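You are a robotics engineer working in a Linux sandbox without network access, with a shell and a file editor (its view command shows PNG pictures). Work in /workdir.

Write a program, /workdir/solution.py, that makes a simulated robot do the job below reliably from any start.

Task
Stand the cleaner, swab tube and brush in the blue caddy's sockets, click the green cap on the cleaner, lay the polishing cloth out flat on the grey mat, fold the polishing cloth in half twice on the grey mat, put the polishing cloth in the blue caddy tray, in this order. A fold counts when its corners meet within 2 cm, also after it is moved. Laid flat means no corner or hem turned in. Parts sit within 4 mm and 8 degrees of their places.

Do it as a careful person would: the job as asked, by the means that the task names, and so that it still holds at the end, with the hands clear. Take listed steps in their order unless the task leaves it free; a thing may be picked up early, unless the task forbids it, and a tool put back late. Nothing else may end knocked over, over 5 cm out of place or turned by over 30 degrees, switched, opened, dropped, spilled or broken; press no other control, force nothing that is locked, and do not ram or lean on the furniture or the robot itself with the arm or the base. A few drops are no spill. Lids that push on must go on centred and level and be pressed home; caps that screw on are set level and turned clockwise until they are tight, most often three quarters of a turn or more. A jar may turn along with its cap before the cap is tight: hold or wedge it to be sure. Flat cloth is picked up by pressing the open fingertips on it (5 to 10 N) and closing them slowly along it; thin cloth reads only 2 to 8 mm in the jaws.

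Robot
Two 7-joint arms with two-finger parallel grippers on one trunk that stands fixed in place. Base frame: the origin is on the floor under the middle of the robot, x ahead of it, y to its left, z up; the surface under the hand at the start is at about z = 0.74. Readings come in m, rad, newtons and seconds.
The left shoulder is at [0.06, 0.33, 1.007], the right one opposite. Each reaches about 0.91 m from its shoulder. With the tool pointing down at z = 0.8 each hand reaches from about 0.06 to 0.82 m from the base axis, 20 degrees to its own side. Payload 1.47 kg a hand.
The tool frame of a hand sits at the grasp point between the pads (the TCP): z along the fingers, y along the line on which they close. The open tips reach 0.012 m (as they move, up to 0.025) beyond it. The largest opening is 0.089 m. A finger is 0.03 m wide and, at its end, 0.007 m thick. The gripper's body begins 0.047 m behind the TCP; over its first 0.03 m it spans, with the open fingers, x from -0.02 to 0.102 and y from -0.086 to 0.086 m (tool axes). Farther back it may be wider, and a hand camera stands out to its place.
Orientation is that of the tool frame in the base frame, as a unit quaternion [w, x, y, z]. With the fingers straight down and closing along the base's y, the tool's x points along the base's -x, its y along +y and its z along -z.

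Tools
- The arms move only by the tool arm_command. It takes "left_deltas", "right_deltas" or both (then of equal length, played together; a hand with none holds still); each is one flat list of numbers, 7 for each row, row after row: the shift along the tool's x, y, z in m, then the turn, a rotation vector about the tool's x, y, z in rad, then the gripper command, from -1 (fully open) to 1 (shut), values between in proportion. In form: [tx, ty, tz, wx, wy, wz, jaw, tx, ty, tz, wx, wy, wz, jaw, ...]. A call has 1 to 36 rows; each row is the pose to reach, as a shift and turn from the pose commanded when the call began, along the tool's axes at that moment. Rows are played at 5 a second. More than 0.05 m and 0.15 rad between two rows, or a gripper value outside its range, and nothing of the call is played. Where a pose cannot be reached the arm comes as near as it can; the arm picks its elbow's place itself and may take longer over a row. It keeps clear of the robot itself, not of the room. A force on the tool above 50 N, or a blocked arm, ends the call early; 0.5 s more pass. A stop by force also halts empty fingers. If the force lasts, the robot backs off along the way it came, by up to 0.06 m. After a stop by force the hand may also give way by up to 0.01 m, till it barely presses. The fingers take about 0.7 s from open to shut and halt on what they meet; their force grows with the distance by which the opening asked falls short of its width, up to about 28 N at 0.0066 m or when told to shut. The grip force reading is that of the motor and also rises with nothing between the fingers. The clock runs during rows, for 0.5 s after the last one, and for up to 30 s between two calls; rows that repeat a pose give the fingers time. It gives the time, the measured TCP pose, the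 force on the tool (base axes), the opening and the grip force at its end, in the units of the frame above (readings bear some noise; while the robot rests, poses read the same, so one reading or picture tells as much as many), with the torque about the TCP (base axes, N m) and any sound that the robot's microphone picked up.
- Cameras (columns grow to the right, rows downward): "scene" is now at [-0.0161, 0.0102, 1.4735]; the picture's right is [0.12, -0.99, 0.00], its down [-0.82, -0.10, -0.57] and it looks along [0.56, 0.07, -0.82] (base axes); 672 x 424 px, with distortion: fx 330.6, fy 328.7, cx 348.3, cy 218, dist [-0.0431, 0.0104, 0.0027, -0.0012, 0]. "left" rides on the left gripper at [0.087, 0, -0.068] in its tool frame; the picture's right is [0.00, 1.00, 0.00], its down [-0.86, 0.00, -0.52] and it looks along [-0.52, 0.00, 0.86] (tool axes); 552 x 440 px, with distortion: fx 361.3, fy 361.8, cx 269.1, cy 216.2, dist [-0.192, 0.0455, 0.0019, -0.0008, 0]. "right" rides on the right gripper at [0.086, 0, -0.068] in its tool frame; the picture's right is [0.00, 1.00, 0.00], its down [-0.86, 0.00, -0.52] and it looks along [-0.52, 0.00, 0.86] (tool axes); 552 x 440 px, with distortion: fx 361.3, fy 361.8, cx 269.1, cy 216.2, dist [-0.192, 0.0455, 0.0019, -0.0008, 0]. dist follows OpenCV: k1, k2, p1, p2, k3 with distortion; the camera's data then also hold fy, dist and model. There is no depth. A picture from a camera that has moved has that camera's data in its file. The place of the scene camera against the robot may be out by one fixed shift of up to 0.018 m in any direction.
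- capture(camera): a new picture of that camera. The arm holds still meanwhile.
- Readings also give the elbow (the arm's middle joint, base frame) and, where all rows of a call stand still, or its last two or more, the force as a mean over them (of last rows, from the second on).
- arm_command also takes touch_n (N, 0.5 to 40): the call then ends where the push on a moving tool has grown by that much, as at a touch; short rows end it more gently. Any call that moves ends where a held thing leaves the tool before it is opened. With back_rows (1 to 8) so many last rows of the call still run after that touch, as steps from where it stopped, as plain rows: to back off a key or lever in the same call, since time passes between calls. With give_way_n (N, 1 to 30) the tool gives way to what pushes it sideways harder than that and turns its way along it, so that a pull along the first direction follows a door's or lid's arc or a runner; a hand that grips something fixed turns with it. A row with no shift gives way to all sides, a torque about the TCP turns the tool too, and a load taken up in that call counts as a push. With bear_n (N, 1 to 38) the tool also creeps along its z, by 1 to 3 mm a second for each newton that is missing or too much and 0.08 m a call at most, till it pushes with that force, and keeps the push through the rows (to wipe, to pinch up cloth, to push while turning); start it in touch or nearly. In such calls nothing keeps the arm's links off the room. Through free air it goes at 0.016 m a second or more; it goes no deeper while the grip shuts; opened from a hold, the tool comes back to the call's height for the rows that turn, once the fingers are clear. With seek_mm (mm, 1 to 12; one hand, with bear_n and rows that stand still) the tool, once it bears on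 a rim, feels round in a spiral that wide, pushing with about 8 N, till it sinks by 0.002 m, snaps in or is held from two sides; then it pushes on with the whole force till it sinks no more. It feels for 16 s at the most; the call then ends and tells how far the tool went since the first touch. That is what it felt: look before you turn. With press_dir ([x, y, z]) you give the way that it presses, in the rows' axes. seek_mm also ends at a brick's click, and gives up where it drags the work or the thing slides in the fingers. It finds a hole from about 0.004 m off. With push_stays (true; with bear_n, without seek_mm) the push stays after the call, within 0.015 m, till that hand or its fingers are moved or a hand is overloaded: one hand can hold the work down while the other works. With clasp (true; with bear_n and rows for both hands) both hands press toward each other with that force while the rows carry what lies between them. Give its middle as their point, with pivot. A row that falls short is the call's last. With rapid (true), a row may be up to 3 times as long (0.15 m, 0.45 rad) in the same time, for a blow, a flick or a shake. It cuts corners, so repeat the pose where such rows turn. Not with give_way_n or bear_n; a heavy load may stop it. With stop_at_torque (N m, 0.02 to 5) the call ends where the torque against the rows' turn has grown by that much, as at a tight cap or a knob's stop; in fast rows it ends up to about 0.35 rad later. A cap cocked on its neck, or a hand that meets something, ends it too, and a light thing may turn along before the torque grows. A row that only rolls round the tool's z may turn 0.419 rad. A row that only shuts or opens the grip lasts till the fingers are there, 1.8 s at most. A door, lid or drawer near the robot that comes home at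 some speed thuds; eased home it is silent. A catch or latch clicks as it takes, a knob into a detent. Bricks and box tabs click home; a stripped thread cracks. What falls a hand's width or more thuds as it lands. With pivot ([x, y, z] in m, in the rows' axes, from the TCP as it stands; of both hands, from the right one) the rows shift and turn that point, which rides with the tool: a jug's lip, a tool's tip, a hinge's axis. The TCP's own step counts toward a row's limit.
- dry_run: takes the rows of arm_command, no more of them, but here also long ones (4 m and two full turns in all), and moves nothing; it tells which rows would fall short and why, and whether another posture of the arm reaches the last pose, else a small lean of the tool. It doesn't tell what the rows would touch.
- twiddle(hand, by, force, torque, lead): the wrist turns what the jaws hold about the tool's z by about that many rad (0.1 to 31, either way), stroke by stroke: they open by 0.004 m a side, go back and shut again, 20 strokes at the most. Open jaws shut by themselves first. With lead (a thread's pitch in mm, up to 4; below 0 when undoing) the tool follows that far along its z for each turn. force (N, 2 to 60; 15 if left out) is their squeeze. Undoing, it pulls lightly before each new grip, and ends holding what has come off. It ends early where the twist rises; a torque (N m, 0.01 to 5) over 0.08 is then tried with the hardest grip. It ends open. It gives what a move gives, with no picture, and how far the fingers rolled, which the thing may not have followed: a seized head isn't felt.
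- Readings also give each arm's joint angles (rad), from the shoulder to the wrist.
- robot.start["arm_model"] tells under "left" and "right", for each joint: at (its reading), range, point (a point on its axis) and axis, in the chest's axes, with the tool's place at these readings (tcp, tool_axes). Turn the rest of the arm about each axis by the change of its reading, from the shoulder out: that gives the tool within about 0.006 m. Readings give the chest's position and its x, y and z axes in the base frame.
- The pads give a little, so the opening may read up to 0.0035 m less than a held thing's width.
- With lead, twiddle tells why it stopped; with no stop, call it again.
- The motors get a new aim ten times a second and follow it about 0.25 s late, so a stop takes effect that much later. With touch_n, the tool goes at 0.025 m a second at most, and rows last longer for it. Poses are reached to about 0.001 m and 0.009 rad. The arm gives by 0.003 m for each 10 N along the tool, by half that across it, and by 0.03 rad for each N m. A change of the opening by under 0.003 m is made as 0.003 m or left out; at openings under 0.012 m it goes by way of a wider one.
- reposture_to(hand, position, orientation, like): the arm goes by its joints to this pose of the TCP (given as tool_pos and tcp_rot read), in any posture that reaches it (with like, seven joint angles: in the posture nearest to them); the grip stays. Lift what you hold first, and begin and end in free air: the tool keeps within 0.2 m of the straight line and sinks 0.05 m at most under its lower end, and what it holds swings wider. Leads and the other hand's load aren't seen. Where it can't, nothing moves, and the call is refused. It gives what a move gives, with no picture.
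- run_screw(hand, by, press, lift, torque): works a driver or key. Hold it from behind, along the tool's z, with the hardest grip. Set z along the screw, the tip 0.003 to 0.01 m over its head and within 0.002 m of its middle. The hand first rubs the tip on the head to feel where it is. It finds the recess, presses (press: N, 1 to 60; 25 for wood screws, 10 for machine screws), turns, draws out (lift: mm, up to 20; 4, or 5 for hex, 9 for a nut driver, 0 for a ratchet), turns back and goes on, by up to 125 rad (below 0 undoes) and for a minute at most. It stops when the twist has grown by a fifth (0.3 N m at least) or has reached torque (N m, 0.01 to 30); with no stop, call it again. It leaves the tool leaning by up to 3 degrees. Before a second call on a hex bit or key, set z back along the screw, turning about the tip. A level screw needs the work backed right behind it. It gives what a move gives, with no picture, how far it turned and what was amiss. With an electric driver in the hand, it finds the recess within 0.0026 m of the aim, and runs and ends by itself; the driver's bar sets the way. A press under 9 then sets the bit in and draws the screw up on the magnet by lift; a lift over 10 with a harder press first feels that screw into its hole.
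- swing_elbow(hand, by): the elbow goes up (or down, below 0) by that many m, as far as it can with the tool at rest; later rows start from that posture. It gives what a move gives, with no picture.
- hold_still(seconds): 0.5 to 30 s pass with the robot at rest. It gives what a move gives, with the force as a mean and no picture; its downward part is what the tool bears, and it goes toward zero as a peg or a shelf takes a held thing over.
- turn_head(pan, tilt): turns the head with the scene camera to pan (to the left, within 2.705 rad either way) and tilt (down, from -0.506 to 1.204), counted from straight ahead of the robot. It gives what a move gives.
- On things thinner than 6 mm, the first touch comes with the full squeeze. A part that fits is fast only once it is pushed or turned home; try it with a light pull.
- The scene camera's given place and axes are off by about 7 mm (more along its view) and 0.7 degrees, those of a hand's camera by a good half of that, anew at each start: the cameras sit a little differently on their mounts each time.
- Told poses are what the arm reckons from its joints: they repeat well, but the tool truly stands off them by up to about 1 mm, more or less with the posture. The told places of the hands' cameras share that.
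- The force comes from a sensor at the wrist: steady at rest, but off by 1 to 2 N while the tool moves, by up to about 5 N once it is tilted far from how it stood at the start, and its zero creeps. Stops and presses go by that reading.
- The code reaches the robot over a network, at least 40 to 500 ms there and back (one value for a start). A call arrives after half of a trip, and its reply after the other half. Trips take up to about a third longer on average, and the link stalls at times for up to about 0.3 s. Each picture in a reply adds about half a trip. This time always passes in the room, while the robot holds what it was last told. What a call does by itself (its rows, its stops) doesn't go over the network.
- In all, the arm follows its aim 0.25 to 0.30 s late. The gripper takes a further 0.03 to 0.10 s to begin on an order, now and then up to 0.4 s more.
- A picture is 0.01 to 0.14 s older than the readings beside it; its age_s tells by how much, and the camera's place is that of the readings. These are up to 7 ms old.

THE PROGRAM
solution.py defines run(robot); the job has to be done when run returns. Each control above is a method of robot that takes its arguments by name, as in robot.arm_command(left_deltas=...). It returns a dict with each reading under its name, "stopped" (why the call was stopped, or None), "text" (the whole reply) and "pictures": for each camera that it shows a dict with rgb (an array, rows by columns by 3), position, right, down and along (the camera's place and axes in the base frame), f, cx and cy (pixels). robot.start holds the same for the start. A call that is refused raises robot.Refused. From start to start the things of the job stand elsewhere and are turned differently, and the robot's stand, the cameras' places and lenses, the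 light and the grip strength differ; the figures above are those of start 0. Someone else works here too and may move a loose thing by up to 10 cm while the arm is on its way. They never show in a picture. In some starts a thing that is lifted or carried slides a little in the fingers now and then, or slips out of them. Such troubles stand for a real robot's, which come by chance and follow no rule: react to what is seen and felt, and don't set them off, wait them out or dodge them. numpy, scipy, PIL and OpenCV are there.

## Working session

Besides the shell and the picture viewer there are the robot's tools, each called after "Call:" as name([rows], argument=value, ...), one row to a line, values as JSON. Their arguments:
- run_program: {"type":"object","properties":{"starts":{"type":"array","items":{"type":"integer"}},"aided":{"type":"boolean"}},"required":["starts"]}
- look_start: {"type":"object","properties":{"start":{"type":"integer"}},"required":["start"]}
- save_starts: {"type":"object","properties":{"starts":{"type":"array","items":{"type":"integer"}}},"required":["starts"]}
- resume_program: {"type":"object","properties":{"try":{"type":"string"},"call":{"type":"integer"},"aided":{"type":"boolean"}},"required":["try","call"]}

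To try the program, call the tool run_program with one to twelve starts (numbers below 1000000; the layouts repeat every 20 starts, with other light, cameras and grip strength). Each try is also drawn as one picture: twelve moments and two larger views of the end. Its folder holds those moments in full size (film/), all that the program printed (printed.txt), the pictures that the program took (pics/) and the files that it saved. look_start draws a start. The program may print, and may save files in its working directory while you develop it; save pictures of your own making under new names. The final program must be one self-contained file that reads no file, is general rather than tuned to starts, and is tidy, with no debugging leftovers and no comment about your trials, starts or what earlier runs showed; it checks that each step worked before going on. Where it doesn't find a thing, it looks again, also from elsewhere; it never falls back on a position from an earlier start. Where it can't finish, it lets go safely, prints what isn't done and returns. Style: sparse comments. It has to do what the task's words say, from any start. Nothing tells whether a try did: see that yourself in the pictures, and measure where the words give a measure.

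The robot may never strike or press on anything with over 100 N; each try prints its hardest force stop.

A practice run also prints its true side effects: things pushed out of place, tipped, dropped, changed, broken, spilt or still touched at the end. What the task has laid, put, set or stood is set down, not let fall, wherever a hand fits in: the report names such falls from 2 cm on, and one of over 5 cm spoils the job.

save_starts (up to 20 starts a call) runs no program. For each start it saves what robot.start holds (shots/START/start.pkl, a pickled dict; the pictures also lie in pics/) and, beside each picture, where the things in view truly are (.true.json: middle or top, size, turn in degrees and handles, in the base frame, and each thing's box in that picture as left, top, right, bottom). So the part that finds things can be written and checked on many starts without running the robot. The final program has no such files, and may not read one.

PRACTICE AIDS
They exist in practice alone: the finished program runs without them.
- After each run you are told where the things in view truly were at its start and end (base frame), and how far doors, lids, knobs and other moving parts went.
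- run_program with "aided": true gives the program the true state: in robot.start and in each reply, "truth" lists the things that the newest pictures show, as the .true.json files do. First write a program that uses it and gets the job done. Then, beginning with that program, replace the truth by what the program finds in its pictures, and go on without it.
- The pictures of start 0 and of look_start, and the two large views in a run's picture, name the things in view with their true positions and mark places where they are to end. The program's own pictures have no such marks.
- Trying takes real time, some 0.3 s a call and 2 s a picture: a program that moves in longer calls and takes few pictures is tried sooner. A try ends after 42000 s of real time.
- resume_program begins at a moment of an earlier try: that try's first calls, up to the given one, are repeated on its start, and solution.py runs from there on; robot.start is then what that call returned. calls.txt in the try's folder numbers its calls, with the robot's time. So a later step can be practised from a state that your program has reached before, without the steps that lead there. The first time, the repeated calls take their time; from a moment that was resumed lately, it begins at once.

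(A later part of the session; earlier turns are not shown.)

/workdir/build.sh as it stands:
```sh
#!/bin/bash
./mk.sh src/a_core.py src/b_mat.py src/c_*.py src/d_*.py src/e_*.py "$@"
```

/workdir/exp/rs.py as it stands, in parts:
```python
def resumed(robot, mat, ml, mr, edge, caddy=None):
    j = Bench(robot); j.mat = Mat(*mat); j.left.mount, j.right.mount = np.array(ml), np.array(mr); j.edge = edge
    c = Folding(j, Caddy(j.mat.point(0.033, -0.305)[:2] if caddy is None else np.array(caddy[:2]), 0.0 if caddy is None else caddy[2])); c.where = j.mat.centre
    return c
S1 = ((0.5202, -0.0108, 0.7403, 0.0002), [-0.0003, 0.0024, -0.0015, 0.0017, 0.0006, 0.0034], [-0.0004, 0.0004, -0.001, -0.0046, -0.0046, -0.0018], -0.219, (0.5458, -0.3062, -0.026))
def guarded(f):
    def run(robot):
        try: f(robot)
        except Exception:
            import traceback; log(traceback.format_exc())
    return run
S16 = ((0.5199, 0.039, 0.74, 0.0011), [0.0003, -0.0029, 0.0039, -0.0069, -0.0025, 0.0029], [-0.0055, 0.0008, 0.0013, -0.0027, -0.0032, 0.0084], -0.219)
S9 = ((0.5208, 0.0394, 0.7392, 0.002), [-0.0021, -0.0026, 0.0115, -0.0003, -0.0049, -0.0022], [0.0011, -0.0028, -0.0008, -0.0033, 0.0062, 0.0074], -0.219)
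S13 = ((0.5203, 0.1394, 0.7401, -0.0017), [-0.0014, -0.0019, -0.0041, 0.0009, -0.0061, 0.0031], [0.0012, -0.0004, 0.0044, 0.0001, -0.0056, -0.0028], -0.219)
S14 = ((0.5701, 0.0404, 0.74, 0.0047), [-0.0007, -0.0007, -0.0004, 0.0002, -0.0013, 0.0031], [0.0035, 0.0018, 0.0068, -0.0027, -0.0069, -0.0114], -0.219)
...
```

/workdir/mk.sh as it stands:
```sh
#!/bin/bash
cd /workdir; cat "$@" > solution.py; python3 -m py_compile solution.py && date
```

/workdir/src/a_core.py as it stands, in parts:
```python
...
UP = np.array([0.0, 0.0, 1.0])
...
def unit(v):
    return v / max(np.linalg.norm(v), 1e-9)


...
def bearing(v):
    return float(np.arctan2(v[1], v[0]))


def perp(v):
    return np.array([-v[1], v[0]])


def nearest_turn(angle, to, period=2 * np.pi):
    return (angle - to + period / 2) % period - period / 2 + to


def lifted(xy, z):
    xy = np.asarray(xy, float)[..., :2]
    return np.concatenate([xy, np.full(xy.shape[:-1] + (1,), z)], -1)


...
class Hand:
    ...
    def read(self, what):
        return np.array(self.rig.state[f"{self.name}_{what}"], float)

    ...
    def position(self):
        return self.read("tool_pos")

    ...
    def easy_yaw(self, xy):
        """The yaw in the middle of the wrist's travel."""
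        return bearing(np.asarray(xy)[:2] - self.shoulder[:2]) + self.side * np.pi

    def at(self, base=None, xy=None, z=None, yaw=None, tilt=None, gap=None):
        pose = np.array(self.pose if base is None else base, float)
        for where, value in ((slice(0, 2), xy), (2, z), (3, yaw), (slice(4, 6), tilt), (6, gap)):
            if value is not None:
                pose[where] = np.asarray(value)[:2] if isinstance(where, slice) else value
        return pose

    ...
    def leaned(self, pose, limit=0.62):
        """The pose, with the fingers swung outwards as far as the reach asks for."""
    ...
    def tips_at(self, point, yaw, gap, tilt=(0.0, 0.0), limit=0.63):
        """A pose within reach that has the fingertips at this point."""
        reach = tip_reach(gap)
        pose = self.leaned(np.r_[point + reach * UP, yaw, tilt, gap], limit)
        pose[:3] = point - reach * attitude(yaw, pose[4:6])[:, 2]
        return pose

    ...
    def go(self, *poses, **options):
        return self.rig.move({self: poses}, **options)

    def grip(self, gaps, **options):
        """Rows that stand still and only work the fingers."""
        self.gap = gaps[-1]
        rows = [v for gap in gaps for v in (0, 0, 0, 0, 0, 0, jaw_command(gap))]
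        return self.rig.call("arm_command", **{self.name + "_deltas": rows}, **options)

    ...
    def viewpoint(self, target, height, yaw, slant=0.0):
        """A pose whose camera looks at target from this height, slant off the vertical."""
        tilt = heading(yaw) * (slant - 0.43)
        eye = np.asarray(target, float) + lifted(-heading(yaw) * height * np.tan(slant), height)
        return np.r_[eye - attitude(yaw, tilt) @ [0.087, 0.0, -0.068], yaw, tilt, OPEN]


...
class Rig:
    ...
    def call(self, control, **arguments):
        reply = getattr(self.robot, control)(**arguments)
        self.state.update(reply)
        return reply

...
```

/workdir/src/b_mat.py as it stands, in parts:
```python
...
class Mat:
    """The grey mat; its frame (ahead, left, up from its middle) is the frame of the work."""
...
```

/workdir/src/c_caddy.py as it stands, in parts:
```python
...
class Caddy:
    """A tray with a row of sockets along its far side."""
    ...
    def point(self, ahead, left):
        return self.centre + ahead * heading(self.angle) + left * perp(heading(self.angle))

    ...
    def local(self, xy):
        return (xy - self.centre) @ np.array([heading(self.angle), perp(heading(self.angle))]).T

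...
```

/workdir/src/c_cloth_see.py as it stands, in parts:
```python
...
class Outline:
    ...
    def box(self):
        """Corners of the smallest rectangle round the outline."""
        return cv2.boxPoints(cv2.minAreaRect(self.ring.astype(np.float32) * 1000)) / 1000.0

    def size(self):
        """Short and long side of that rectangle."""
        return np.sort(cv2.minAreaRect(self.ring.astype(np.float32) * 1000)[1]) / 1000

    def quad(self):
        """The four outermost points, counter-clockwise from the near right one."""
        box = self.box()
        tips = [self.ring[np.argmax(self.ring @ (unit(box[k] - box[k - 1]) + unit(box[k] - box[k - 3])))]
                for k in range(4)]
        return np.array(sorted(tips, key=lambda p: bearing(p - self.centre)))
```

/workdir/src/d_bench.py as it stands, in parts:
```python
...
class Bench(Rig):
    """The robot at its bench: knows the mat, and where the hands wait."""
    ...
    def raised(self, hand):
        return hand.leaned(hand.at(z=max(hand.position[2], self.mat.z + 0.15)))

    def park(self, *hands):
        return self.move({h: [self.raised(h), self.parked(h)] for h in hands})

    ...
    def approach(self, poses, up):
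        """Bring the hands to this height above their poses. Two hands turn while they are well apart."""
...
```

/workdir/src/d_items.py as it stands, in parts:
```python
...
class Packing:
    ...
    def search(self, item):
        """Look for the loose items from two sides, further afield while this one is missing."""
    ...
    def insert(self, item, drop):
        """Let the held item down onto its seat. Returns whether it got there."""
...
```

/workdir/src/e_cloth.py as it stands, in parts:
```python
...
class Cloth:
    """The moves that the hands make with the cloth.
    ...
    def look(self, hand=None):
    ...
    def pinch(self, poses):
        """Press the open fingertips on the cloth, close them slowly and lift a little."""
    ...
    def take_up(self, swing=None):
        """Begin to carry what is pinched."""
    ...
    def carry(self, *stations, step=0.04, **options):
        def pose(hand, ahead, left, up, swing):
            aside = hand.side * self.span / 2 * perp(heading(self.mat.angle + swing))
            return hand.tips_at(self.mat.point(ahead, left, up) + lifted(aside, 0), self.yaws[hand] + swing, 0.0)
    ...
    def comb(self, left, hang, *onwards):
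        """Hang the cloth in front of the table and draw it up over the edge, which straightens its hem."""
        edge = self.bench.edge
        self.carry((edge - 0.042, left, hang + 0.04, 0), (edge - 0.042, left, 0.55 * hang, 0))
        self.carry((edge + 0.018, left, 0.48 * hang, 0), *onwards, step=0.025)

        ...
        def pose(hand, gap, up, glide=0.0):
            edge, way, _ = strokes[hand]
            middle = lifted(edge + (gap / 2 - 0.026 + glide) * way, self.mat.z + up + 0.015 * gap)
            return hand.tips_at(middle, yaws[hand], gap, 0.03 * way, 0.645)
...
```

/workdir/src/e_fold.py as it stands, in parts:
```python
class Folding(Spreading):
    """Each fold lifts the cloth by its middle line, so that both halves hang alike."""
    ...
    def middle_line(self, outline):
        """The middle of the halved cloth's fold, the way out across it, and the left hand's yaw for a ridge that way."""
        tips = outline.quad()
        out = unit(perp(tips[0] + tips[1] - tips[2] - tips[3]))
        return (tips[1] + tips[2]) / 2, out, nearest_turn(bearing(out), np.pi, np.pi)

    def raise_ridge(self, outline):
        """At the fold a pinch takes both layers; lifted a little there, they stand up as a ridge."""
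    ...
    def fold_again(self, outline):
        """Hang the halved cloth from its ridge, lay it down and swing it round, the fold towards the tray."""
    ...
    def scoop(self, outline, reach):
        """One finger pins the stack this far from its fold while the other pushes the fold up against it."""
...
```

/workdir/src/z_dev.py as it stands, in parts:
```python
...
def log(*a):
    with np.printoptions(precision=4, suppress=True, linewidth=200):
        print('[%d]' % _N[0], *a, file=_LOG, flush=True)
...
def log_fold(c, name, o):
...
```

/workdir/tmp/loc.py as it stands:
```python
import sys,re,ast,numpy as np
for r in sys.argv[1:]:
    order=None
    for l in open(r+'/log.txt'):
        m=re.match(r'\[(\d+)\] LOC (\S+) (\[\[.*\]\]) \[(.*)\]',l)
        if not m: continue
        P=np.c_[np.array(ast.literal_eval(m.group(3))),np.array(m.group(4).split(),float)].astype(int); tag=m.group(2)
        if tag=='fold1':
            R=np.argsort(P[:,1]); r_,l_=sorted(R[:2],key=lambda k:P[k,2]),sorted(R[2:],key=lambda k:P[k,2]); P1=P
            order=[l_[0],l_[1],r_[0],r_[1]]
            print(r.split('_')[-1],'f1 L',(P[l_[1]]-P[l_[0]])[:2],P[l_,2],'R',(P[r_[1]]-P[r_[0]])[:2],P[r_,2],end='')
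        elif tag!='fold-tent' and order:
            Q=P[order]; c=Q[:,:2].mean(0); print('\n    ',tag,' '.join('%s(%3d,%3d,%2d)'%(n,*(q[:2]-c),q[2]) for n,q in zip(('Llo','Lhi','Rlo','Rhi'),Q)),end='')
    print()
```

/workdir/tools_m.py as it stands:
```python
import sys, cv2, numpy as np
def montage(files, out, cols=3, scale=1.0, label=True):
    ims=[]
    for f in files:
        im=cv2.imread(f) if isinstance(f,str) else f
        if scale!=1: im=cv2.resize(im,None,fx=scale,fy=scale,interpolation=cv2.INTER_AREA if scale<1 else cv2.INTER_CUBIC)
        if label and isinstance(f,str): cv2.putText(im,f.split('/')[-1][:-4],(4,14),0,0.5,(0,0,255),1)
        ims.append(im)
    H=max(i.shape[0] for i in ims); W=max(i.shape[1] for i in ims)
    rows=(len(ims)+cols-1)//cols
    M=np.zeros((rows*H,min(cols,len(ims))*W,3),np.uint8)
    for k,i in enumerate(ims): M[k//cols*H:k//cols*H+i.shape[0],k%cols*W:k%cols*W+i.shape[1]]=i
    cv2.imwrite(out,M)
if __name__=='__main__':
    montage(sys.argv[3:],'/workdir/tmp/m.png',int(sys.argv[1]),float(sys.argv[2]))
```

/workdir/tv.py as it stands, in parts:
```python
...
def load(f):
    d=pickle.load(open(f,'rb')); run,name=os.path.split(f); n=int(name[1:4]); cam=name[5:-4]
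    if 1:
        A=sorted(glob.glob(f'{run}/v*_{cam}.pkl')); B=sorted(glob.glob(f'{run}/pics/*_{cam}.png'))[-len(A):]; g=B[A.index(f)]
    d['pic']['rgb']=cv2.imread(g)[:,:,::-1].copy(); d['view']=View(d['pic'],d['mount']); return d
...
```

```bash
cd /workdir && cat >> exp/rs.py <<'E'
def from_log(run):
    import re
    L = open('/workdir/runs/%s/log.txt' % run).read(); m = re.search(r'MAT \[(.*?)\] (\S+) (\S+) \[(.*?)\] \[(.*?)\] (\S+)', L); f = lambda s: [round(float(v), 4) for v in s.split()]
    c = re.findall(r'CADDY \[(.*?)\] (\S+)', L)[-1]
    return (tuple(f(' '.join(m.group(1, 2, 3)))), f(m.group(4)), f(m.group(5)), f(m.group(6))[0], tuple(f(' '.join(c))))
E
python - <<'E' > exp/pts.py
import re
src=open('/workdir/exp/rs.py').read(); exec(src[src.index('def from_log'):])
print('PTS = {')
for s in range(100,112): print('  %d: %r,'%(s,from_log('028_start%d'%s)))
print('}')
print('''def resumed(robot, mat, ml, mr, edge, caddy=None):
    j = Bench(robot); j.mat = Mat(*mat); j.left.mount, j.right.mount = np.array(ml), np.array(mr); j.edge = edge
    c = Folding(j, Caddy(np.array(caddy[:2]), caddy[2])); c.where = j.mat.centre
    return c
def guarded(f):
    def run(robot):
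        try: f(robot)
        except Exception:
            import traceback; log(traceback.format_exc())
    return run
def loc(c, tag, shot=True):
    if shot: c.bench.call('capture', camera='scene')
    C = np.array(TRUTH['polishing cloth']['own_corners']); log('LOC', tag, np.round(1000 * c.mat.local(C)).astype(int).tolist(), np.round(1000 * (C[:, 2] - 0.74)))
CLOSEUP = False''')
E
cat > exp/g1.py <<'E'
_carry = Cloth.carry
def _c(self, *st, **o):
    _carry(self, *st, **o); loc(self, 'carry')
@guarded
def run(robot):
    c = resumed(robot, *PTS[102]); o = c.look(); log_fold(c, 'fold_once', o)
    c.raise_ridge(o); o = c.look(); log_fold(c, 'raise_ridge', o)
    Cloth.carry = _c; rel = c.release
    def side():
        R = c.right; aim = c.mat.point(0.0, -0.06, 0.01); R.go(c.bench.raised(R), R.leaned(R.viewpoint(aim, 0.12, -0.35, 1.0))); R.look()
    def release(gap):
        side(); rel(gap); c.left.go(c.left.at(z=c.mat.z + 0.16)); c.right.look(); loc(c, 'free', False)
    c.release = release
    c.fold_again(o); o = c.look(); log_fold(c, 'fold_again', o)
E
./build.sh src/z_dev.py exp/pts.py exp/g1.py; grep -n "" runs/028_start102/calls.txt | sed -n '160,163p' | cut -c1-100
```

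```text
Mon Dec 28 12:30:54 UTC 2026
160:160 363.8 s arm_command
161:161 363.9 s capture
162:162 366.8 s arm_command
163:163 371.7 s arm_command
```

```bash
cd /workdir && sed -i 's/R.viewpoint(aim, 0.12, -0.35, 1.0)/R.viewpoint(aim, 0.11, -0.2, 1.1)/' exp/g1.py && ./build.sh src/z_dev.py exp/pts.py exp/g1.py
```

```text
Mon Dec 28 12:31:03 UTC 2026
```

Call:
resume_program(try="028_start102", call=161, aided=true)

```text
start 102: the program ran to its end; ended at 427 s after 27 calls; force stops 0; side effects: none; picture: runs/029_start102/film.png
truly, at the start (base frame, m): screen cleaner middle [0.334, -0.077, 0.791], turned -174.0 degrees; swab tube middle [0.319, 0.024, 0.779], turned 59.0 degrees; dust brush middle [0.353, -0.272, 0.79], turned -119.0 degrees; cleaner cap middle [0.386, -0.15, 0.754], turned 160.0 degrees; polishing cloth middle [0.481, 0.357, 0.756], its own corners [[0.452, 0.328, 0.741], [0.505, 0.28, 0.752], [0.574, 0.447, 0.741], [0.433, 0.388, 0.741]], 25% lying open; grey mat top [0.52, 0.14, 0.74], turned -90.0 degrees; blue caddy tray top [0.525, -0.165, 0.744], turned -90.0 degrees; cleaning caddy middle [0.553, -0.165, 0.756], turned -90.0 degrees; bench supply middle [0.545, -0.43, 0.81], turned -90.0 degrees; dead battery middle [0.417, 0.538, 0.742], turned -90.0 degrees; red test lead middle [0.38, -0.467, 0.743]; smartphone cover middle [0.435, 0.62, 0.744], turned -90.0 degrees
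truly, at the end (base frame, m): screen cleaner middle [0.653, -0.098, 0.795], turned -164.0 degrees; swab tube middle [0.653, -0.168, 0.783], turned 41.0 degrees; dust brush middle [0.653, -0.23, 0.794], turned -121.0 degrees; cleaner cap middle [0.653, -0.098, 0.837], turned 160.0 degrees; polishing cloth middle [0.515, 0.097, 0.744], its own corners [[0.443, 0.163, 0.741], [0.459, 0.176, 0.741], [0.455, 0.18, 0.742], [0.453, 0.173, 0.746]], 27% lying open; grey mat top [0.52, 0.14, 0.74], turned -90.0 degrees; blue caddy tray top [0.525, -0.164, 0.744], turned -90.0 degrees; bench supply middle [0.545, -0.43, 0.81], turned -90.0 degrees; cleaning caddy middle [0.553, -0.164, 0.756], turned -90.0 degrees; red test lead middle [0.38, -0.467, 0.743]; black test lead middle [0.275, -0.466, 0.743]
```

```bash
cd /workdir; grep "LOC\|SEE\|PINCH\|Error" runs/029_start102/log.txt; ls runs/029_start102/pics; python - <<'E'
import cv2,glob,numpy as np
f=sorted(glob.glob('/workdir/runs/029_start102/pics/*right.png'))[-2:]
cv2.imwrite('/workdir/tmp/m.png',np.hstack([cv2.imread(x) for x in f]))
E
```

```text
[2] LOC fold1 [[-97, -135], [-93, -132], [-96, 162], [-98, 155]] [2. 1. 1. 2.]
[2] SEE fold1 G7 150x300 a438
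[5] PINCH 0 [0.004]
[9] LOC fold-tent [[-78, -122], [-74, -118], [-73, 150], [-76, 144]] [2. 1. 1. 2.]
[9] SEE fold-tent G7 167x269 a376
[12] PINCH mid [0.004]
[14] LOC carry [[-77, 11], [-62, 12], [-73, 16], [-73, 29]] [40. 32. 30. 40.]
[16] LOC carry [[-260, -16], [-257, 0], [-266, -12], [-279, -14]] [-51. -59. -60. -50.]
[18] LOC carry [[14, -37], [1, -22], [-2, -25], [3, -27]] [1. 1. 2. 6.]
[20] LOC carry [[-75, 23], [-60, 36], [-63, 39], [-65, 35]] [1. 1. 2. 5.]
[20] PINCH end [0.004]
[25] LOC free [[-76, 23], [-60, 36], [-64, 40], [-66, 33]] [1. 1. 2. 6.]
[27] LOC fold2 [[-76, 23], [-60, 36], [-64, 40], [-66, 33]] [1. 1. 2. 6.]
[27] SEE fold2 G21 153x157 a229
198_left.json
198_left.png
200_left.json
200_left.png
207_left.json
207_left.png
213_scene.json
213_scene.png
215_scene.json
215_scene.png
217_scene.json
217_scene.png
219_scene.json
219_scene.png
221_right.json
221_right.png
224_right.json
224_right.png
226_left.json
226_left.png
```

View /workdir/tmp/m.png

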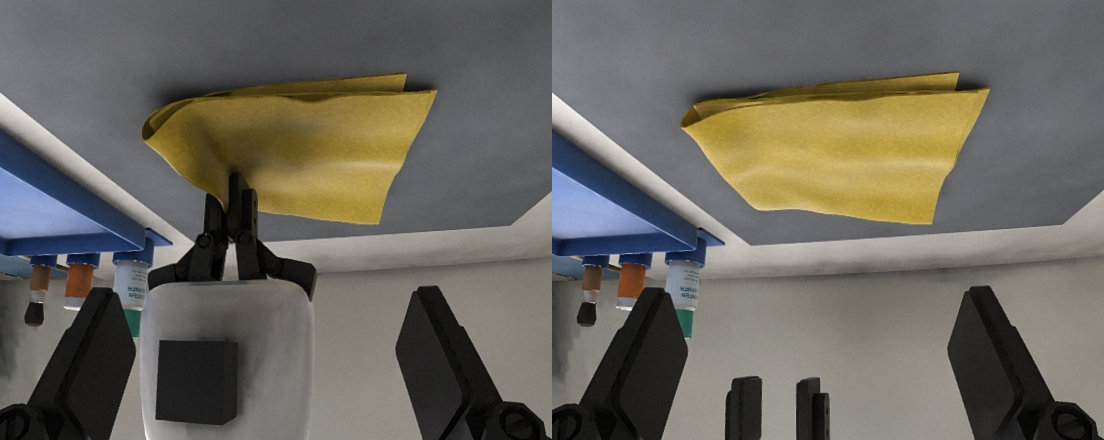

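```bash
cd /workdir && cat > exp/g2.py <<'E'
def ridge(c, o, bias=0.003, h=0.07):
    hand, (fold, out, yaw) = c.left, c.middle_line(o)
    c.pinch({hand: hand.tips_at(lifted(fold - 0.017 * out + bias * perp(out), c.mat.z), yaw, 0.04)})
    hand.go(*[hand.at(z=c.mat.z + up) for up in (h, h, h - 0.008)], step=0.012); c.release()
    o = c.look(); log_fold(c, 'raise_ridge', o); return o
def regrip(c, o, hem=0.0, up=0.006, bias=0.003):
    hand, (_, out, yaw) = c.left, c.middle_line(o)
    P = lambda gap, z=up: hand.tips_at(lifted(o.quad().mean(0) - hem * out + bias * perp(out), c.mat.z + z), yaw, gap)
    c.bench.approach({hand: P(0.06, 0)}, up + 0.008)
    hand.go(P(0.06, up + 0.002), *map(P, np.r_[np.linspace(0.054, 0, 10), 0, 0, 0]))
    hand.go(hand.at(z=hand.position[2] + 0.03), step=0.015); hand.busy = True; log('PINCH', 'mid', [hand.width])
    here = c.take_up(yaw - c.mat.angle - 1.5 * np.pi); c.carry((*here, 0.165, c.swing), step=0.025)
def straight(c, left=0.05, end=0.12, hang=0.14):
    c.comb(left, hang, (end - 0.15, left, 0.025, 0), (end - 0.03, left, 0.014, 0), (end, left, 0.012, 0)); loc(c, 'straight')
def pivot(c, left=0.05, end=0.12, radius=0.115, more=0.02):
    arc = [(end - radius * (1 - np.cos(t)), left - radius * np.sin(t), 0.012, -t) for t in np.linspace(0, np.pi / 2, 13)[1:]]
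    c.carry(*arc, (end - radius, left - radius - more, 0.008, -np.pi / 2), step=0.02); c.where = c.mat.point(0, -0.02)[:2]
def fin(c):
    c.release(0.03); o = c.look(); log_fold(c, 'fold_again', o); return o
def begin(robot, s):
    c = resumed(robot, *PTS[s]); o = c.look(); log_fold(c, 'fold_once', o); return c, o
E
cat > exp/g3.py <<'E'
@guarded
def run(robot):
    c, o = begin(robot, 102); o = ridge(c, o); regrip(c, o, hem=0.018); loc(c, 'hang'); straight(c); pivot(c); o = fin(c)
    c.scoop(o, 0.022); loc(c, 'scoop'); a, l = c.mat.local(c.right.tips); c.carry((a, l, 0.11, c.swing), (a, l - 0.01, 0.11, c.swing), step=0.02); loc(c, 'up')
    c.carry((a, l - 0.02, 0.06, c.swing), (a, l - 0.05, 0.01, c.swing), step=0.02); c.where = c.mat.point(0, -0.05)[:2]; fin(c)
E
./build.sh src/z_dev.py exp/pts.py exp/g2.py exp/g3.py; cat > rl.sh <<'E'
#!/bin/bash
d=$(ls -dt runs/*/ | head -1); python tmp/loc.py ${d%/}; grep -h "SEE\|PINCH\|STOP\|Error\|Unfin\|line " $d/log.txt | cut -d']' -f2- | sed 's/SEE //;s/PINCH //' | tr '\n' ';'; echo; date
E
```

```text
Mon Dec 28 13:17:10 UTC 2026
```

Call:
resume_program(try="028_start102", call=161, aided=true)

```text
start 102: the program ran to its end; ended at 441 s after 34 calls; force stops 0; side effects: none; picture: runs/030_start102/film.png
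truly, at the start (base frame, m): screen cleaner middle [0.334, -0.077, 0.791], turned -174.0 degrees; swab tube middle [0.319, 0.024, 0.779], turned 59.0 degrees; dust brush middle [0.353, -0.272, 0.79], turned -119.0 degrees; cleaner cap middle [0.386, -0.15, 0.754], turned 160.0 degrees; polishing cloth middle [0.481, 0.357, 0.756], its own corners [[0.452, 0.328, 0.741], [0.505, 0.28, 0.752], [0.574, 0.447, 0.741], [0.433, 0.388, 0.741]], 25% lying open; grey mat top [0.52, 0.14, 0.74], turned -90.0 degrees; blue caddy tray top [0.525, -0.165, 0.744], turned -90.0 degrees; cleaning caddy middle [0.553, -0.165, 0.756], turned -90.0 degrees; bench supply middle [0.545, -0.43, 0.81], turned -90.0 degrees; dead battery middle [0.417, 0.538, 0.742], turned -90.0 degrees; red test lead middle [0.38, -0.467, 0.743]; smartphone cover middle [0.435, 0.62, 0.744], turned -90.0 degrees
truly, at the end (base frame, m): screen cleaner middle [0.653, -0.098, 0.795], turned -164.0 degrees; swab tube middle [0.653, -0.168, 0.783], turned 41.0 degrees; dust brush middle [0.653, -0.23, 0.794], turned -121.0 degrees; cleaner cap middle [0.653, -0.098, 0.837], turned 160.0 degrees; polishing cloth middle [0.534, 0.021, 0.745], its own corners [[0.458, 0.081, 0.741], [0.472, 0.095, 0.741], [0.468, 0.098, 0.742], [0.466, 0.093, 0.746]], 27% lying open; grey mat top [0.52, 0.14, 0.74], turned -90.0 degrees; blue caddy tray top [0.525, -0.164, 0.744], turned -90.0 degrees; bench supply middle [0.545, -0.43, 0.81], turned -90.0 degrees; cleaning caddy middle [0.553, -0.164, 0.756], turned -90.0 degrees; red test lead middle [0.38, -0.467, 0.743]; black test lead middle [0.275, -0.466, 0.743]
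```

```bash
cd /workdir && ./rl.sh
```

```text
start102 f1 L [-2 -7] [1 2] R [-4 -3] [1 2]
     hang Llo(  0,  0,35) Lhi( -2,  5,44) Rlo( 12,  0,37) Rhi( -9, -5,46)
     straight Llo( -5,  1, 2) Lhi( -2, -1, 5) Rlo( -2,  6, 1) Rhi(  9, -7, 1)
     fold2 Llo(  2,  7, 2) Lhi(  0,  1, 5) Rlo(  6,  3, 1) Rhi( -8,-11, 1)
     scoop Llo(  2,  6, 2) Lhi(  0,  0, 6) Rlo(  6,  3, 1) Rhi( -8,-11, 1)
     up Llo(  1,  6, 2) Lhi(  0,  1, 4) Rlo(  6,  3, 1) Rhi( -7,-11, 1)
     fold2 Llo(  2,  6, 2) Lhi(  0,  1, 6) Rlo(  6,  3, 1) Rhi( -8,-10, 1)
 fold1 G7 150x300 a438; 0 [0.004]; fold-tent G7 168x271 a379; mid [0.0036]; fold2 G21 152x156 a227; scoop [0.0048]; fold2 G20 151x154 a225;
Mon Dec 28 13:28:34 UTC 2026
```

```bash
cd /workdir && cat > exp/g3.py <<'E'
def side(c, aim, yaw, d=0.11, slant=1.1):
    R = c.right; R.go(R.leaned(R.viewpoint(aim, d, yaw, slant))); R.look()
@guarded
def run(robot):
    c, o = begin(robot, 102); o = ridge(c, o, 0.0); aim = lifted(o.quad().mean(0), c.mat.z + 0.0)
    carry = c.carry; ap = c.bench.approach
    def approach(*a):
        ap(*a); side(c, aim, -0.2)
    def cc(*a, **k):
        c.right.look(); loc(c, 'mid', False)
        here = c.mat.local(c.left.tips)
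        for up in (0.08, 0.125, 0.165):
            carry((*here, up, c.swing), step=0.025)
            if up > 0.1: c.right.go(c.right.at(z=c.right.position[2] + 0.035))
            c.right.look(); loc(c, 'up%d' % (1000 * up), False)
    c.carry = cc; c.bench.approach = approach
    regrip(c, o, bias=0.0)
    side(c, aim + 0.09 * UP, -1.5 * np.pi + 2 * np.pi - 0.0 if False else -0.2, 0.05, 1.35)
E
./build.sh src/z_dev.py exp/pts.py exp/g2.py exp/g3.py
```

```text
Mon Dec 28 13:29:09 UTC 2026
```

Call:
resume_program(try="028_start102", call=161, aided=true)

```text
start 102: the program ran to its end; ended at 400 s after 25 calls; force stops 0; side effects: clean cloth is still touched; picture: runs/031_start102/film.png
truly, at the start (base frame, m): screen cleaner middle [0.334, -0.077, 0.791], turned -174.0 degrees; swab tube middle [0.319, 0.024, 0.779], turned 59.0 degrees; dust brush middle [0.353, -0.272, 0.79], turned -119.0 degrees; cleaner cap middle [0.386, -0.15, 0.754], turned 160.0 degrees; polishing cloth middle [0.481, 0.357, 0.756], its own corners [[0.452, 0.328, 0.741], [0.505, 0.28, 0.752], [0.574, 0.447, 0.741], [0.433, 0.388, 0.741]], 25% lying open; grey mat top [0.52, 0.14, 0.74], turned -90.0 degrees; blue caddy tray top [0.525, -0.165, 0.744], turned -90.0 degrees; cleaning caddy middle [0.553, -0.165, 0.756], turned -90.0 degrees; bench supply middle [0.545, -0.43, 0.81], turned -90.0 degrees; dead battery middle [0.417, 0.538, 0.742], turned -90.0 degrees; red test lead middle [0.38, -0.467, 0.743]; smartphone cover middle [0.435, 0.62, 0.744], turned -90.0 degrees
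truly, at the end (base frame, m): screen cleaner middle [0.653, -0.098, 0.795], turned -164.0 degrees; swab tube middle [0.653, -0.168, 0.783], turned 41.0 degrees; dust brush middle [0.653, -0.23, 0.794], turned -121.0 degrees; cleaner cap middle [0.653, -0.098, 0.837], turned 160.0 degrees; polishing cloth middle [0.503, 0.154, 0.853], its own corners [[0.443, 0.155, 0.782], [0.458, 0.155, 0.772], [0.445, 0.162, 0.771], [0.444, 0.175, 0.781]], 7% lying open; grey mat top [0.52, 0.14, 0.74], turned -90.0 degrees; blue caddy tray top [0.525, -0.164, 0.744], turned -90.0 degrees; cleaning caddy middle [0.553, -0.164, 0.756], turned -90.0 degrees; dead battery middle [0.417, 0.538, 0.742], turned -90.0 degrees
```

```bash
cd /workdir && ./rl.sh; cat > tools_side.py <<'E'
import cv2,glob,numpy as np,sys,os
d=max(glob.glob('/workdir/runs/*/'),key=os.path.getmtime); n=int(sys.argv[1]); cam=sys.argv[2] if len(sys.argv)>2 else 'right'
f=sorted(glob.glob(d+'pics/*%s.png'%cam))[-n:]
I=[cv2.imread(x)[::-1,::-1][90:,70:-70] for x in f]
I+=[I[0]*0]*(-len(I)%3)
cv2.imwrite('/workdir/tmp/m.png',np.vstack([np.hstack(I[k:k+3]) for k in range(0,len(I),3)]))
E
python tools_side.py 6
```

```text
start102 f1 L [-2 -7] [1 2] R [-4 -3] [1 2]
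     mid Llo(  3,119, 1) Lhi(  0,113, 2) Rlo(  0,-115, 1) Rhi( -3,-117, 2)
     up80 Llo(  6, 79, 1) Lhi(  3, 73, 2) Rlo( -3,-75, 1) Rhi( -7,-77, 3)
     up125 Llo(  4, 23, 1) Lhi(  0, 21, 3) Rlo(  2,-24, 1) Rhi( -6,-19, 3)
     up165 Llo( -2,  0,31) Lhi( -3, 13,41) Rlo( 10, -6,32) Rhi( -4, -6,42)
 fold1 G7 150x300 a438; 0 [0.004]; fold-tent G7 167x269 a376; mid [0.004];
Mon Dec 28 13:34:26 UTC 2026
```

View /workdir/tmp/m.png

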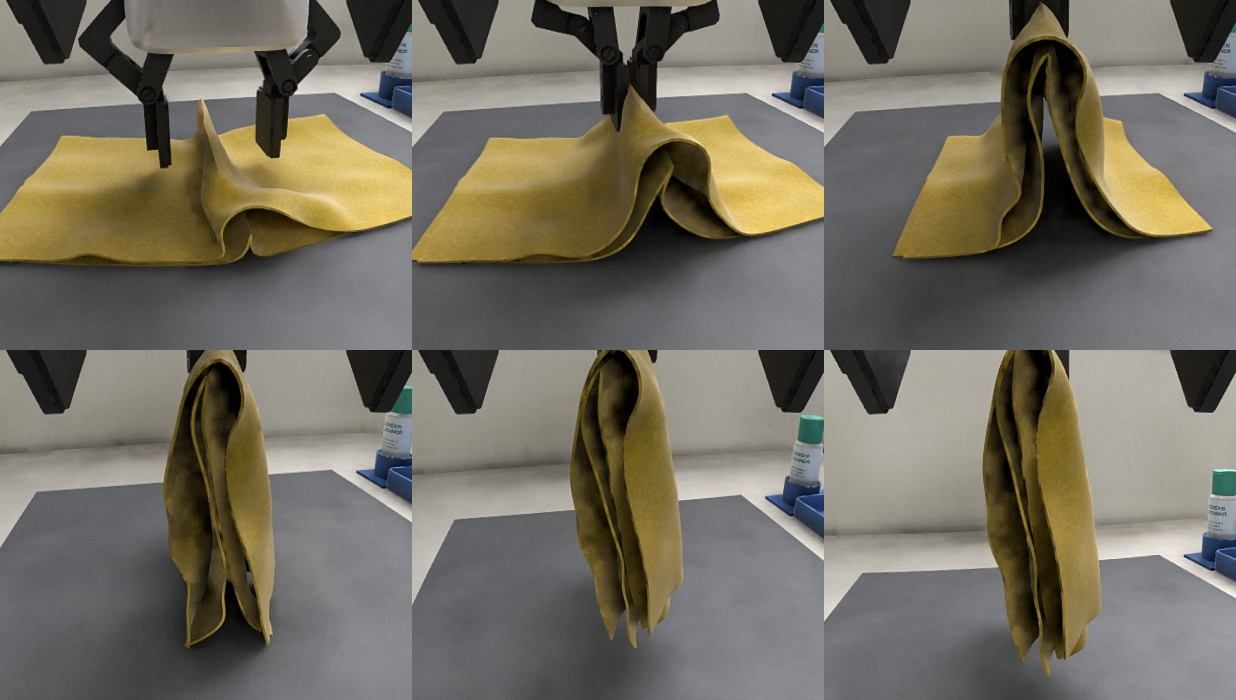

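```bash
cd /workdir && cat >> exp/g2.py <<'E'
def side(c, aim, yaw=-0.2, d=0.11, slant=1.1):
    R = c.right; R.go(R.leaned(R.viewpoint(aim, d, yaw, slant))); R.look()
def regrip2(c, o, inset=0.018, up=0.004, lift=0.03, shots=True):
    hand, (_, out, yaw) = c.left, c.middle_line(o); t = o.quad(); hem = (t[0] + t[3]) / 2 + inset * out; mid = t.mean(0)
    P = lambda xy, gap, z: hand.tips_at(lifted(xy, c.mat.z + z), yaw, gap)
    c.bench.approach({hand: P(hem, 0.06, 0)}, up + 0.008)
    hand.go(P(hem, 0.06, up + 0.002), *[P(hem, g, up) for g in np.r_[np.linspace(0.054, 0, 10), 0, 0, 0]]); log('PINCH', 'hem', [hand.width])
    if shots: side(c, lifted(mid, c.mat.z))
    hand.go(P(hem, 0, lift), P(hem, 0, lift), P(hem, 0, lift - 0.005), step=0.012)
    if shots: c.right.look()
    hand.go(*[P(hem, g, lift - 0.005) for g in (0.01, 0.02, 0.03, 0.04)], P(mid, 0.05, lift - 0.005), P(mid, 0.05, 0.014), step=0.02)
    if shots: c.right.look()
    hand.go(*[P(mid, g, 0.012) for g in np.r_[np.linspace(0.044, 0, 8), 0, 0, 0]])
    hand.go(hand.at(z=hand.position[2] + 0.03), step=0.015); hand.busy = True; log('PINCH', 'mid', [hand.width])
    if shots: c.right.look()
    here = c.take_up(yaw - c.mat.angle - 1.5 * np.pi); c.carry((*here, 0.165, c.swing), step=0.025)
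    if shots: c.right.go(c.right.at(z=c.right.position[2] + 0.07)); c.right.look(); loc(c, 'hang', False); c.bench.park(c.right)
E
cat > exp/g3.py <<'E'
@guarded
def run(robot):
    c, o = begin(robot, 102); o = ridge(c, o, 0.0); regrip2(c, o); straight(c); pivot(c); fin(c); side(c, c.mat.point(0, -0.03))
E
./build.sh src/z_dev.py exp/pts.py exp/g2.py exp/g3.py
```

```text
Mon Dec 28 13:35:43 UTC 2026
```

Call:
resume_program(try="028_start102", call=161, aided=true)

```text
start 102: the program ran to its end; ended at 467 s after 33 calls; force stops 0; side effects: none; picture: runs/032_start102/film.png
truly, at the start (base frame, m): screen cleaner middle [0.334, -0.077, 0.791], turned -174.0 degrees; swab tube middle [0.319, 0.024, 0.779], turned 59.0 degrees; dust brush middle [0.353, -0.272, 0.79], turned -119.0 degrees; cleaner cap middle [0.386, -0.15, 0.754], turned 160.0 degrees; polishing cloth middle [0.481, 0.357, 0.756], its own corners [[0.452, 0.328, 0.741], [0.505, 0.28, 0.752], [0.574, 0.447, 0.741], [0.433, 0.388, 0.741]], 25% lying open; grey mat top [0.52, 0.14, 0.74], turned -90.0 degrees; blue caddy tray top [0.525, -0.165, 0.744], turned -90.0 degrees; cleaning caddy middle [0.553, -0.165, 0.756], turned -90.0 degrees; bench supply middle [0.545, -0.43, 0.81], turned -90.0 degrees; dead battery middle [0.417, 0.538, 0.742], turned -90.0 degrees; red test lead middle [0.38, -0.467, 0.743]; smartphone cover middle [0.435, 0.62, 0.744], turned -90.0 degrees
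truly, at the end (base frame, m): screen cleaner middle [0.653, -0.098, 0.795], turned -164.0 degrees; swab tube middle [0.653, -0.168, 0.783], turned 41.0 degrees; dust brush middle [0.653, -0.23, 0.794], turned -121.0 degrees; cleaner cap middle [0.653, -0.098, 0.837], turned 160.0 degrees; polishing cloth middle [0.52, 0.089, 0.744], its own corners [[0.456, 0.158, 0.741], [0.468, 0.167, 0.741], [0.462, 0.173, 0.741], [0.463, 0.17, 0.744]], 25% lying open; grey mat top [0.52, 0.14, 0.74], turned -90.0 degrees; blue caddy tray top [0.525, -0.164, 0.744], turned -90.0 degrees; cleaning caddy middle [0.553, -0.164, 0.756], turned -90.0 degrees; dead battery middle [0.417, 0.538, 0.742], turned -90.0 degrees
```

```bash
cd /workdir && ./rl.sh; python tools_side.py 6
```

```text
start102 f1 L [-2 -7] [1 2] R [-4 -3] [1 2]
     hang Llo(  0,  3,39) Lhi(  4,  9,46) Rlo(  3,  1,44) Rhi( -7,-13,51)
     straight Llo( -5, -2, 2) Lhi( -2,  3, 4) Rlo( -1,  4, 1) Rhi(  8, -6, 1)
     fold2 Llo(  0,  6, 1) Lhi(  0,  3, 4) Rlo(  5,  0, 1) Rhi( -6, -9, 1)
 fold1 G7 150x300 a438; 0 [0.004]; fold-tent G7 166x270 a377; hem [0.0064]; mid [0.0072]; fold2 G16 151x153 a218;
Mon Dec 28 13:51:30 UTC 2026
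```

View /workdir/tmp/m.png

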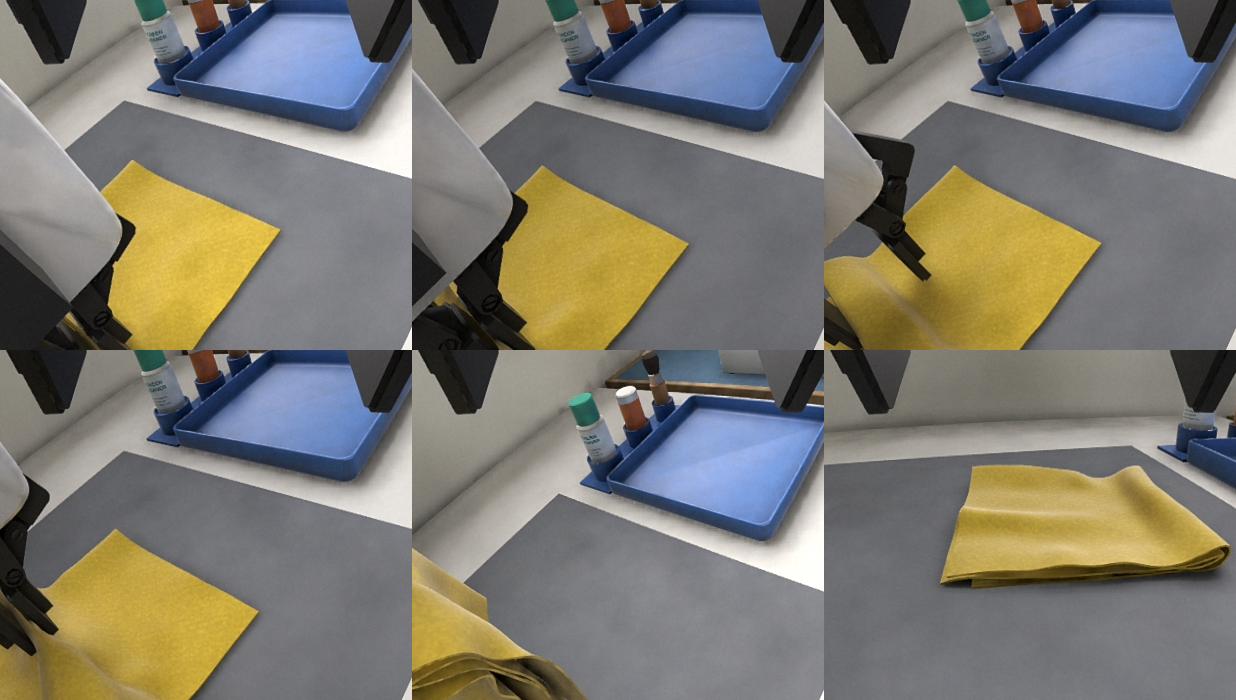

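```bash
cd /workdir && cat > tmp/cham.py <<'E'
import sys,re,glob
sys.path.insert(0,'/workdir')
from tv import *
ns={}
exec(open('/workdir/src/a_core.py').read()+open('/workdir/src/b_mat.py').read()+open('/workdir/src/c_cloth_see.py').read(),ns)
def est(o,k=3,ang=(18,72)):
    t=o.quad(); b=o.box(); i=np.argmin(np.linalg.norm(b-t[k],axis=1)); u,v=unit(b[i]-b[i-1]),unit(b[i]-b[i-3])
    p=[o.ring[np.argmax(o.ring@(np.cos(a)*u+np.sin(a)*v))] for a in np.radians(ang)]
    return 1000*np.linalg.norm(p[0]-p[1])
rows=[]
for r in sys.argv[1:]:
    L=open(r+'/log.txt').read()
    for m in re.finditer(r'\[(\d+)\] (SEE|CLOSE) (fold2|tray)',L):
        fs=glob.glob(f'{r}/v{int(m.group(1)):03d}_*.pkl')
        if not fs: continue
        d=load(fs[0]); t=d['truth'].get('polishing cloth'); C=np.array(t['own_corners'])
        o=ns['Outline'](d['view'],np.array(t['centre'][:2]),0.743 if m.group(3)=='fold2' else 0.747)
        if m.group(2)=='SEE':
            D=np.linalg.norm(C[:,None]-C,axis=-1); D2=np.linalg.norm(C[:,None,:2]-C[:,:2],axis=-1)
            rows.append([D.max(),'%s %s G%d xy%d box %s'%(r.split('/')[-1],m.group(3),1000*D.max(),1000*D2.max(),np.round(1000*o.size()))])
        rows[-1][1]+=' | %.0f %.0f'%(est(o),est(o,3,(25,65)))
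for g,s in sorted(rows): print(s)
E
python tmp/cham.py runs/028_* runs/029* runs/030* runs/032* runs/02[1-5]*_start{16,9,12,19,13,18,1} 2>&1 | grep -v "G[0-9][0-9][0-9]"
```

```text
028_start108 tray G7 xy6 box [150. 151.] | 8 4 | 10 7
028_start109 tray G8 xy7 box [147. 151.] | 4 3 | 2 2
028_start104 tray G9 xy8 box [149. 152.] | 7 5 | 6 5
028_start111 tray G9 xy9 box [149. 150.] | 7 6 | 8 8
028_start105 tray G11 xy11 box [151. 152.] | 6 4 | 5 5
028_start108 fold2 G11 xy11 box [155. 155.] | 14 12 | 17 12
023_start16 fold2 G13 xy12 box [151. 153.] | 13 12
021_start9 fold2 G13 xy13 box [153. 159.] | 14 13
023_start12 fold2 G14 xy14 box [150. 157.] | 5 3
025_start16 fold2 G14 xy14 box [154. 157.] | 17 16
022_start1 fold2 G14 xy12 box [153. 158.] | 12 12
028_start110 tray G15 xy12 box [151. 153.] | 16 15 | 15 14
028_start105 fold2 G15 xy15 box [153. 155.] | 6 5 | 7 6
032_start102 fold2 G16 xy16 box [150. 152.] | 2 2
028_start109 fold2 G16 xy16 box [147. 153.] | 9 4 | 4 2
023_start9 fold2 G16 xy16 box [153. 160.] | 18 17
028_start101 tray G16 xy16 box [149. 153.] | 15 14 | 14 13
028_start100 tray G17 xy17 box [149. 151.] | 8 6 | 7 6
021_start9 tray G17 xy17 box [150. 154.] | 18 5
028_start111 fold2 G17 xy17 box [151. 155.] | 13 12 | 12 12
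028_start102 tray G17 xy17 box [148. 157.] | 18 17 | 17 15
021_start19 tray G17 xy17 box [150. 155.] | 2 2
028_start103 fold2 G18 xy15 box [151. 151.] | 11 9 | 9 9
024_start16 fold2 G18 xy18 box [156. 159.] | 21 19
022_start1 tray G18 xy16 box [150. 155.] | 18 18
028_start110 fold2 G18 xy17 box [153. 158.] | 17 15 | 16 14
028_start104 fold2 G18 xy18 box [152. 157.] | 13 12 | 12 11
022_start13 tray G19 xy18 box [145. 160.] | 22 20
030_start102 fold2 G19 xy19 box [151. 153.] | 21 8
029_start102 fold2 G20 xy20 box [153. 156.] | 23 22
021_start19 fold2 G21 xy21 box [157. 157.] | 16 14
030_start102 fold2 G21 xy21 box [151. 155.] | 23 7
022_start13 fold2 G21 xy21 box [149. 163.] | 21 19
028_start106 fold2 G22 xy22 box [151. 157.] | 4 2 | 17 1
028_start100 fold2 G23 xy22 box [150. 157.] | 13 12 | 13 12
023_start18 fold2 G23 xy23 box [153. 155.] | 9 8
028_start102 fold2 G23 xy23 box [152. 157.] | 25 25 | 23 23
023_start16 fold2 G23 xy23 box [155. 156.] | 26 16
028_start106 tray G24 xy18 box [149. 151.] | 4 3 | 3 1
028_start101 fold2 G26 xy26 box [154. 156.] | 29 28 | 29 13
023_start13 fold2 G32 xy31 box [149. 164.] | 3 1
021_start1 fold2 G34 xy34 box [158. 160.] | 4 3
025_start16 tray G36 xy36 box [158. 162.] | 36 35
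023_start19 fold2 G37 xy37 box [160. 164.] | 31 31
028_start103 tray G38 xy35 box [152. 160.] | 37 35 | 38 38
021_start1 tray G38 xy36 box [154. 164.] | 4 4
023_start13 fold2 G77 xy77 box [149. 178.] | 34 2
```

```bash
cd /workdir && cat >> exp/g2.py <<'E'
def leanlay(c, lean=0.55, run=0.025):
    h = c.left; a, l = c.mat.local(h.tips); yaw = h.pose[3]
    P = lambda d, t, up, g=0.0: h.tips_at(c.mat.point(a, l - d, up), yaw, g, t * c.mat.left, 0.645)
    h.go(P(0.004, lean / 2, 0.009), P(0.008, lean, 0.009), P(run, lean, 0.009), step=0.01); loc(c, 'leaned'); log('PINCH', 'lean', h.pose[4:6])
    h.go(*[P(run, lean, 0.009 + 0.3 * g, g) for g in (0.005, 0.01, 0.015, 0.015)], P(run + 0.02, lean, 0.04, 0.015), step=0.015); h.busy = False
def pat(c, o, secs=20):
    t = o.quad(); inw = unit(o.centre - t[3]); h = c.left
    P = lambda d, up: h.tips_at(lifted(t[3] + d * inw, c.mat.z + up), nearest_turn(bearing(inw) + np.pi / 2, h.easy_yaw(t[3]), np.pi), 0.0, limit=0.645)
    c.bench.approach({h: P(0.035, 0)}, 0.03); h.go(P(0.028, 0.014), P(0.014, 0.008), step=0.006); h.grip([0.0] * 8, bear_n=5)
    c.bench.call('hold_still', seconds=secs); h.go(h.at(z=h.position[2] + 0.04))
    o = c.look(); log_fold(c, 'fold_again', o); return o
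E
cat > exp/g3.py <<'E'
@guarded
def run(robot):
    c, o = begin(robot, 102); o = ridge(c, o, 0.0); regrip2(c, o, up=0.007, shots=False); straight(c); pivot(c, more=0.005); loc(c, 'pivot'); leanlay(c); o = fin(c); side(c, c.mat.point(0, -0.03))
E
./build.sh src/z_dev.py exp/pts.py exp/g2.py exp/g3.py
```

```text
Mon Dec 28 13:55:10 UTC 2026
```

Call:
resume_program(try="028_start102", call=161, aided=true)

```text
start 102: the program ran to its end; ended at 447 s after 28 calls; force stops 0; side effects: none; picture: runs/033_start102/film.png
truly, at the start (base frame, m): screen cleaner middle [0.334, -0.077, 0.791], turned -174.0 degrees; swab tube middle [0.319, 0.024, 0.779], turned 59.0 degrees; dust brush middle [0.353, -0.272, 0.79], turned -119.0 degrees; cleaner cap middle [0.386, -0.15, 0.754], turned 160.0 degrees; polishing cloth middle [0.481, 0.357, 0.756], its own corners [[0.452, 0.328, 0.741], [0.505, 0.28, 0.752], [0.574, 0.447, 0.741], [0.433, 0.388, 0.741]], 25% lying open; grey mat top [0.52, 0.14, 0.74], turned -90.0 degrees; blue caddy tray top [0.525, -0.165, 0.744], turned -90.0 degrees; cleaning caddy middle [0.553, -0.165, 0.756], turned -90.0 degrees; bench supply middle [0.545, -0.43, 0.81], turned -90.0 degrees; dead battery middle [0.417, 0.538, 0.742], turned -90.0 degrees; red test lead middle [0.38, -0.467, 0.743]; smartphone cover middle [0.435, 0.62, 0.744], turned -90.0 degrees
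truly, at the end (base frame, m): screen cleaner middle [0.653, -0.098, 0.795], turned -164.0 degrees; swab tube middle [0.653, -0.168, 0.783], turned 41.0 degrees; dust brush middle [0.653, -0.23, 0.794], turned -121.0 degrees; cleaner cap middle [0.653, -0.098, 0.837], turned 160.0 degrees; polishing cloth middle [0.515, 0.084, 0.744], its own corners [[0.447, 0.154, 0.741], [0.459, 0.165, 0.741], [0.457, 0.167, 0.742], [0.455, 0.161, 0.747]], 26% lying open; grey mat top [0.52, 0.14, 0.74], turned -90.0 degrees; blue caddy tray top [0.525, -0.164, 0.744], turned -90.0 degrees; cleaning caddy middle [0.553, -0.164, 0.756], turned -90.0 degrees; dead battery middle [0.417, 0.538, 0.742], turned -90.0 degrees
```

```bash
cd /workdir && ./rl.sh; for s in 100 101 103 105 106 110; do grep -B12 "SEE fold1" runs/028_start$s/log.txt | grep -c . >/dev/null; n=$(grep "SEE area" runs/028_start$s/log.txt | tail -1); echo $s $(echo "$n" | cut -c1-80); done
```

```text
start102 f1 L [-2 -7] [1 2] R [-4 -3] [1 2]
     straight Llo( -4,  1, 2) Lhi( -1,  0, 6) Rlo( -2,  4, 1) Rhi(  8, -7, 1)
     pivot Llo(  2,  4, 2) Lhi(  1,  1, 6) Rlo(  4,  2, 1) Rhi( -7, -9, 1)
     leaned Llo(  2,  4, 2) Lhi(  0,  0, 6) Rlo(  3,  2, 1) Rhi( -7, -8, 1)
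     fold2 Llo(  2,  5, 2) Lhi(  0,  0, 7) Rlo(  4,  3, 1) Rhi( -7, -7, 1)
 fold1 G7 150x301 a440; 0 [0.004]; fold-tent G7 169x272 a380; hem [0.0036]; mid [0.004]; lean [0.0037 0.5467]; fold2 G16 151x157 a225;
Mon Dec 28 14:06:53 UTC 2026
100 [170] SEE area 0.0863 0.98 [290. 290. 294. 291.] [414. 409.] z [ 1. 11. 4. 12.]
101 [284] SEE area 0.0857 0.98 [287. 287. 289. 293.] [407. 410.] z [11. 1. 9. 4.]
103 [193] SEE area 0.0867 0.98 [294. 291. 295. 292.] [418. 411.] z [3. 4. 4. 7.] [(8
105 [205] SEE area 0.0869 0.99 [296. 286. 290. 292.] [415. 408.] z [ 6. 12. 10. 3.]
106 [174] SEE area 0.0848 0.96 [286. 288. 285. 285.] [407. 402.] z [ 5. 7. 13. 12.]
110 [190] SEE area 0.0855 0.97 [293. 291. 282. 294.] [412. 409.] z [1. 8. 1. 1.] [(9
```

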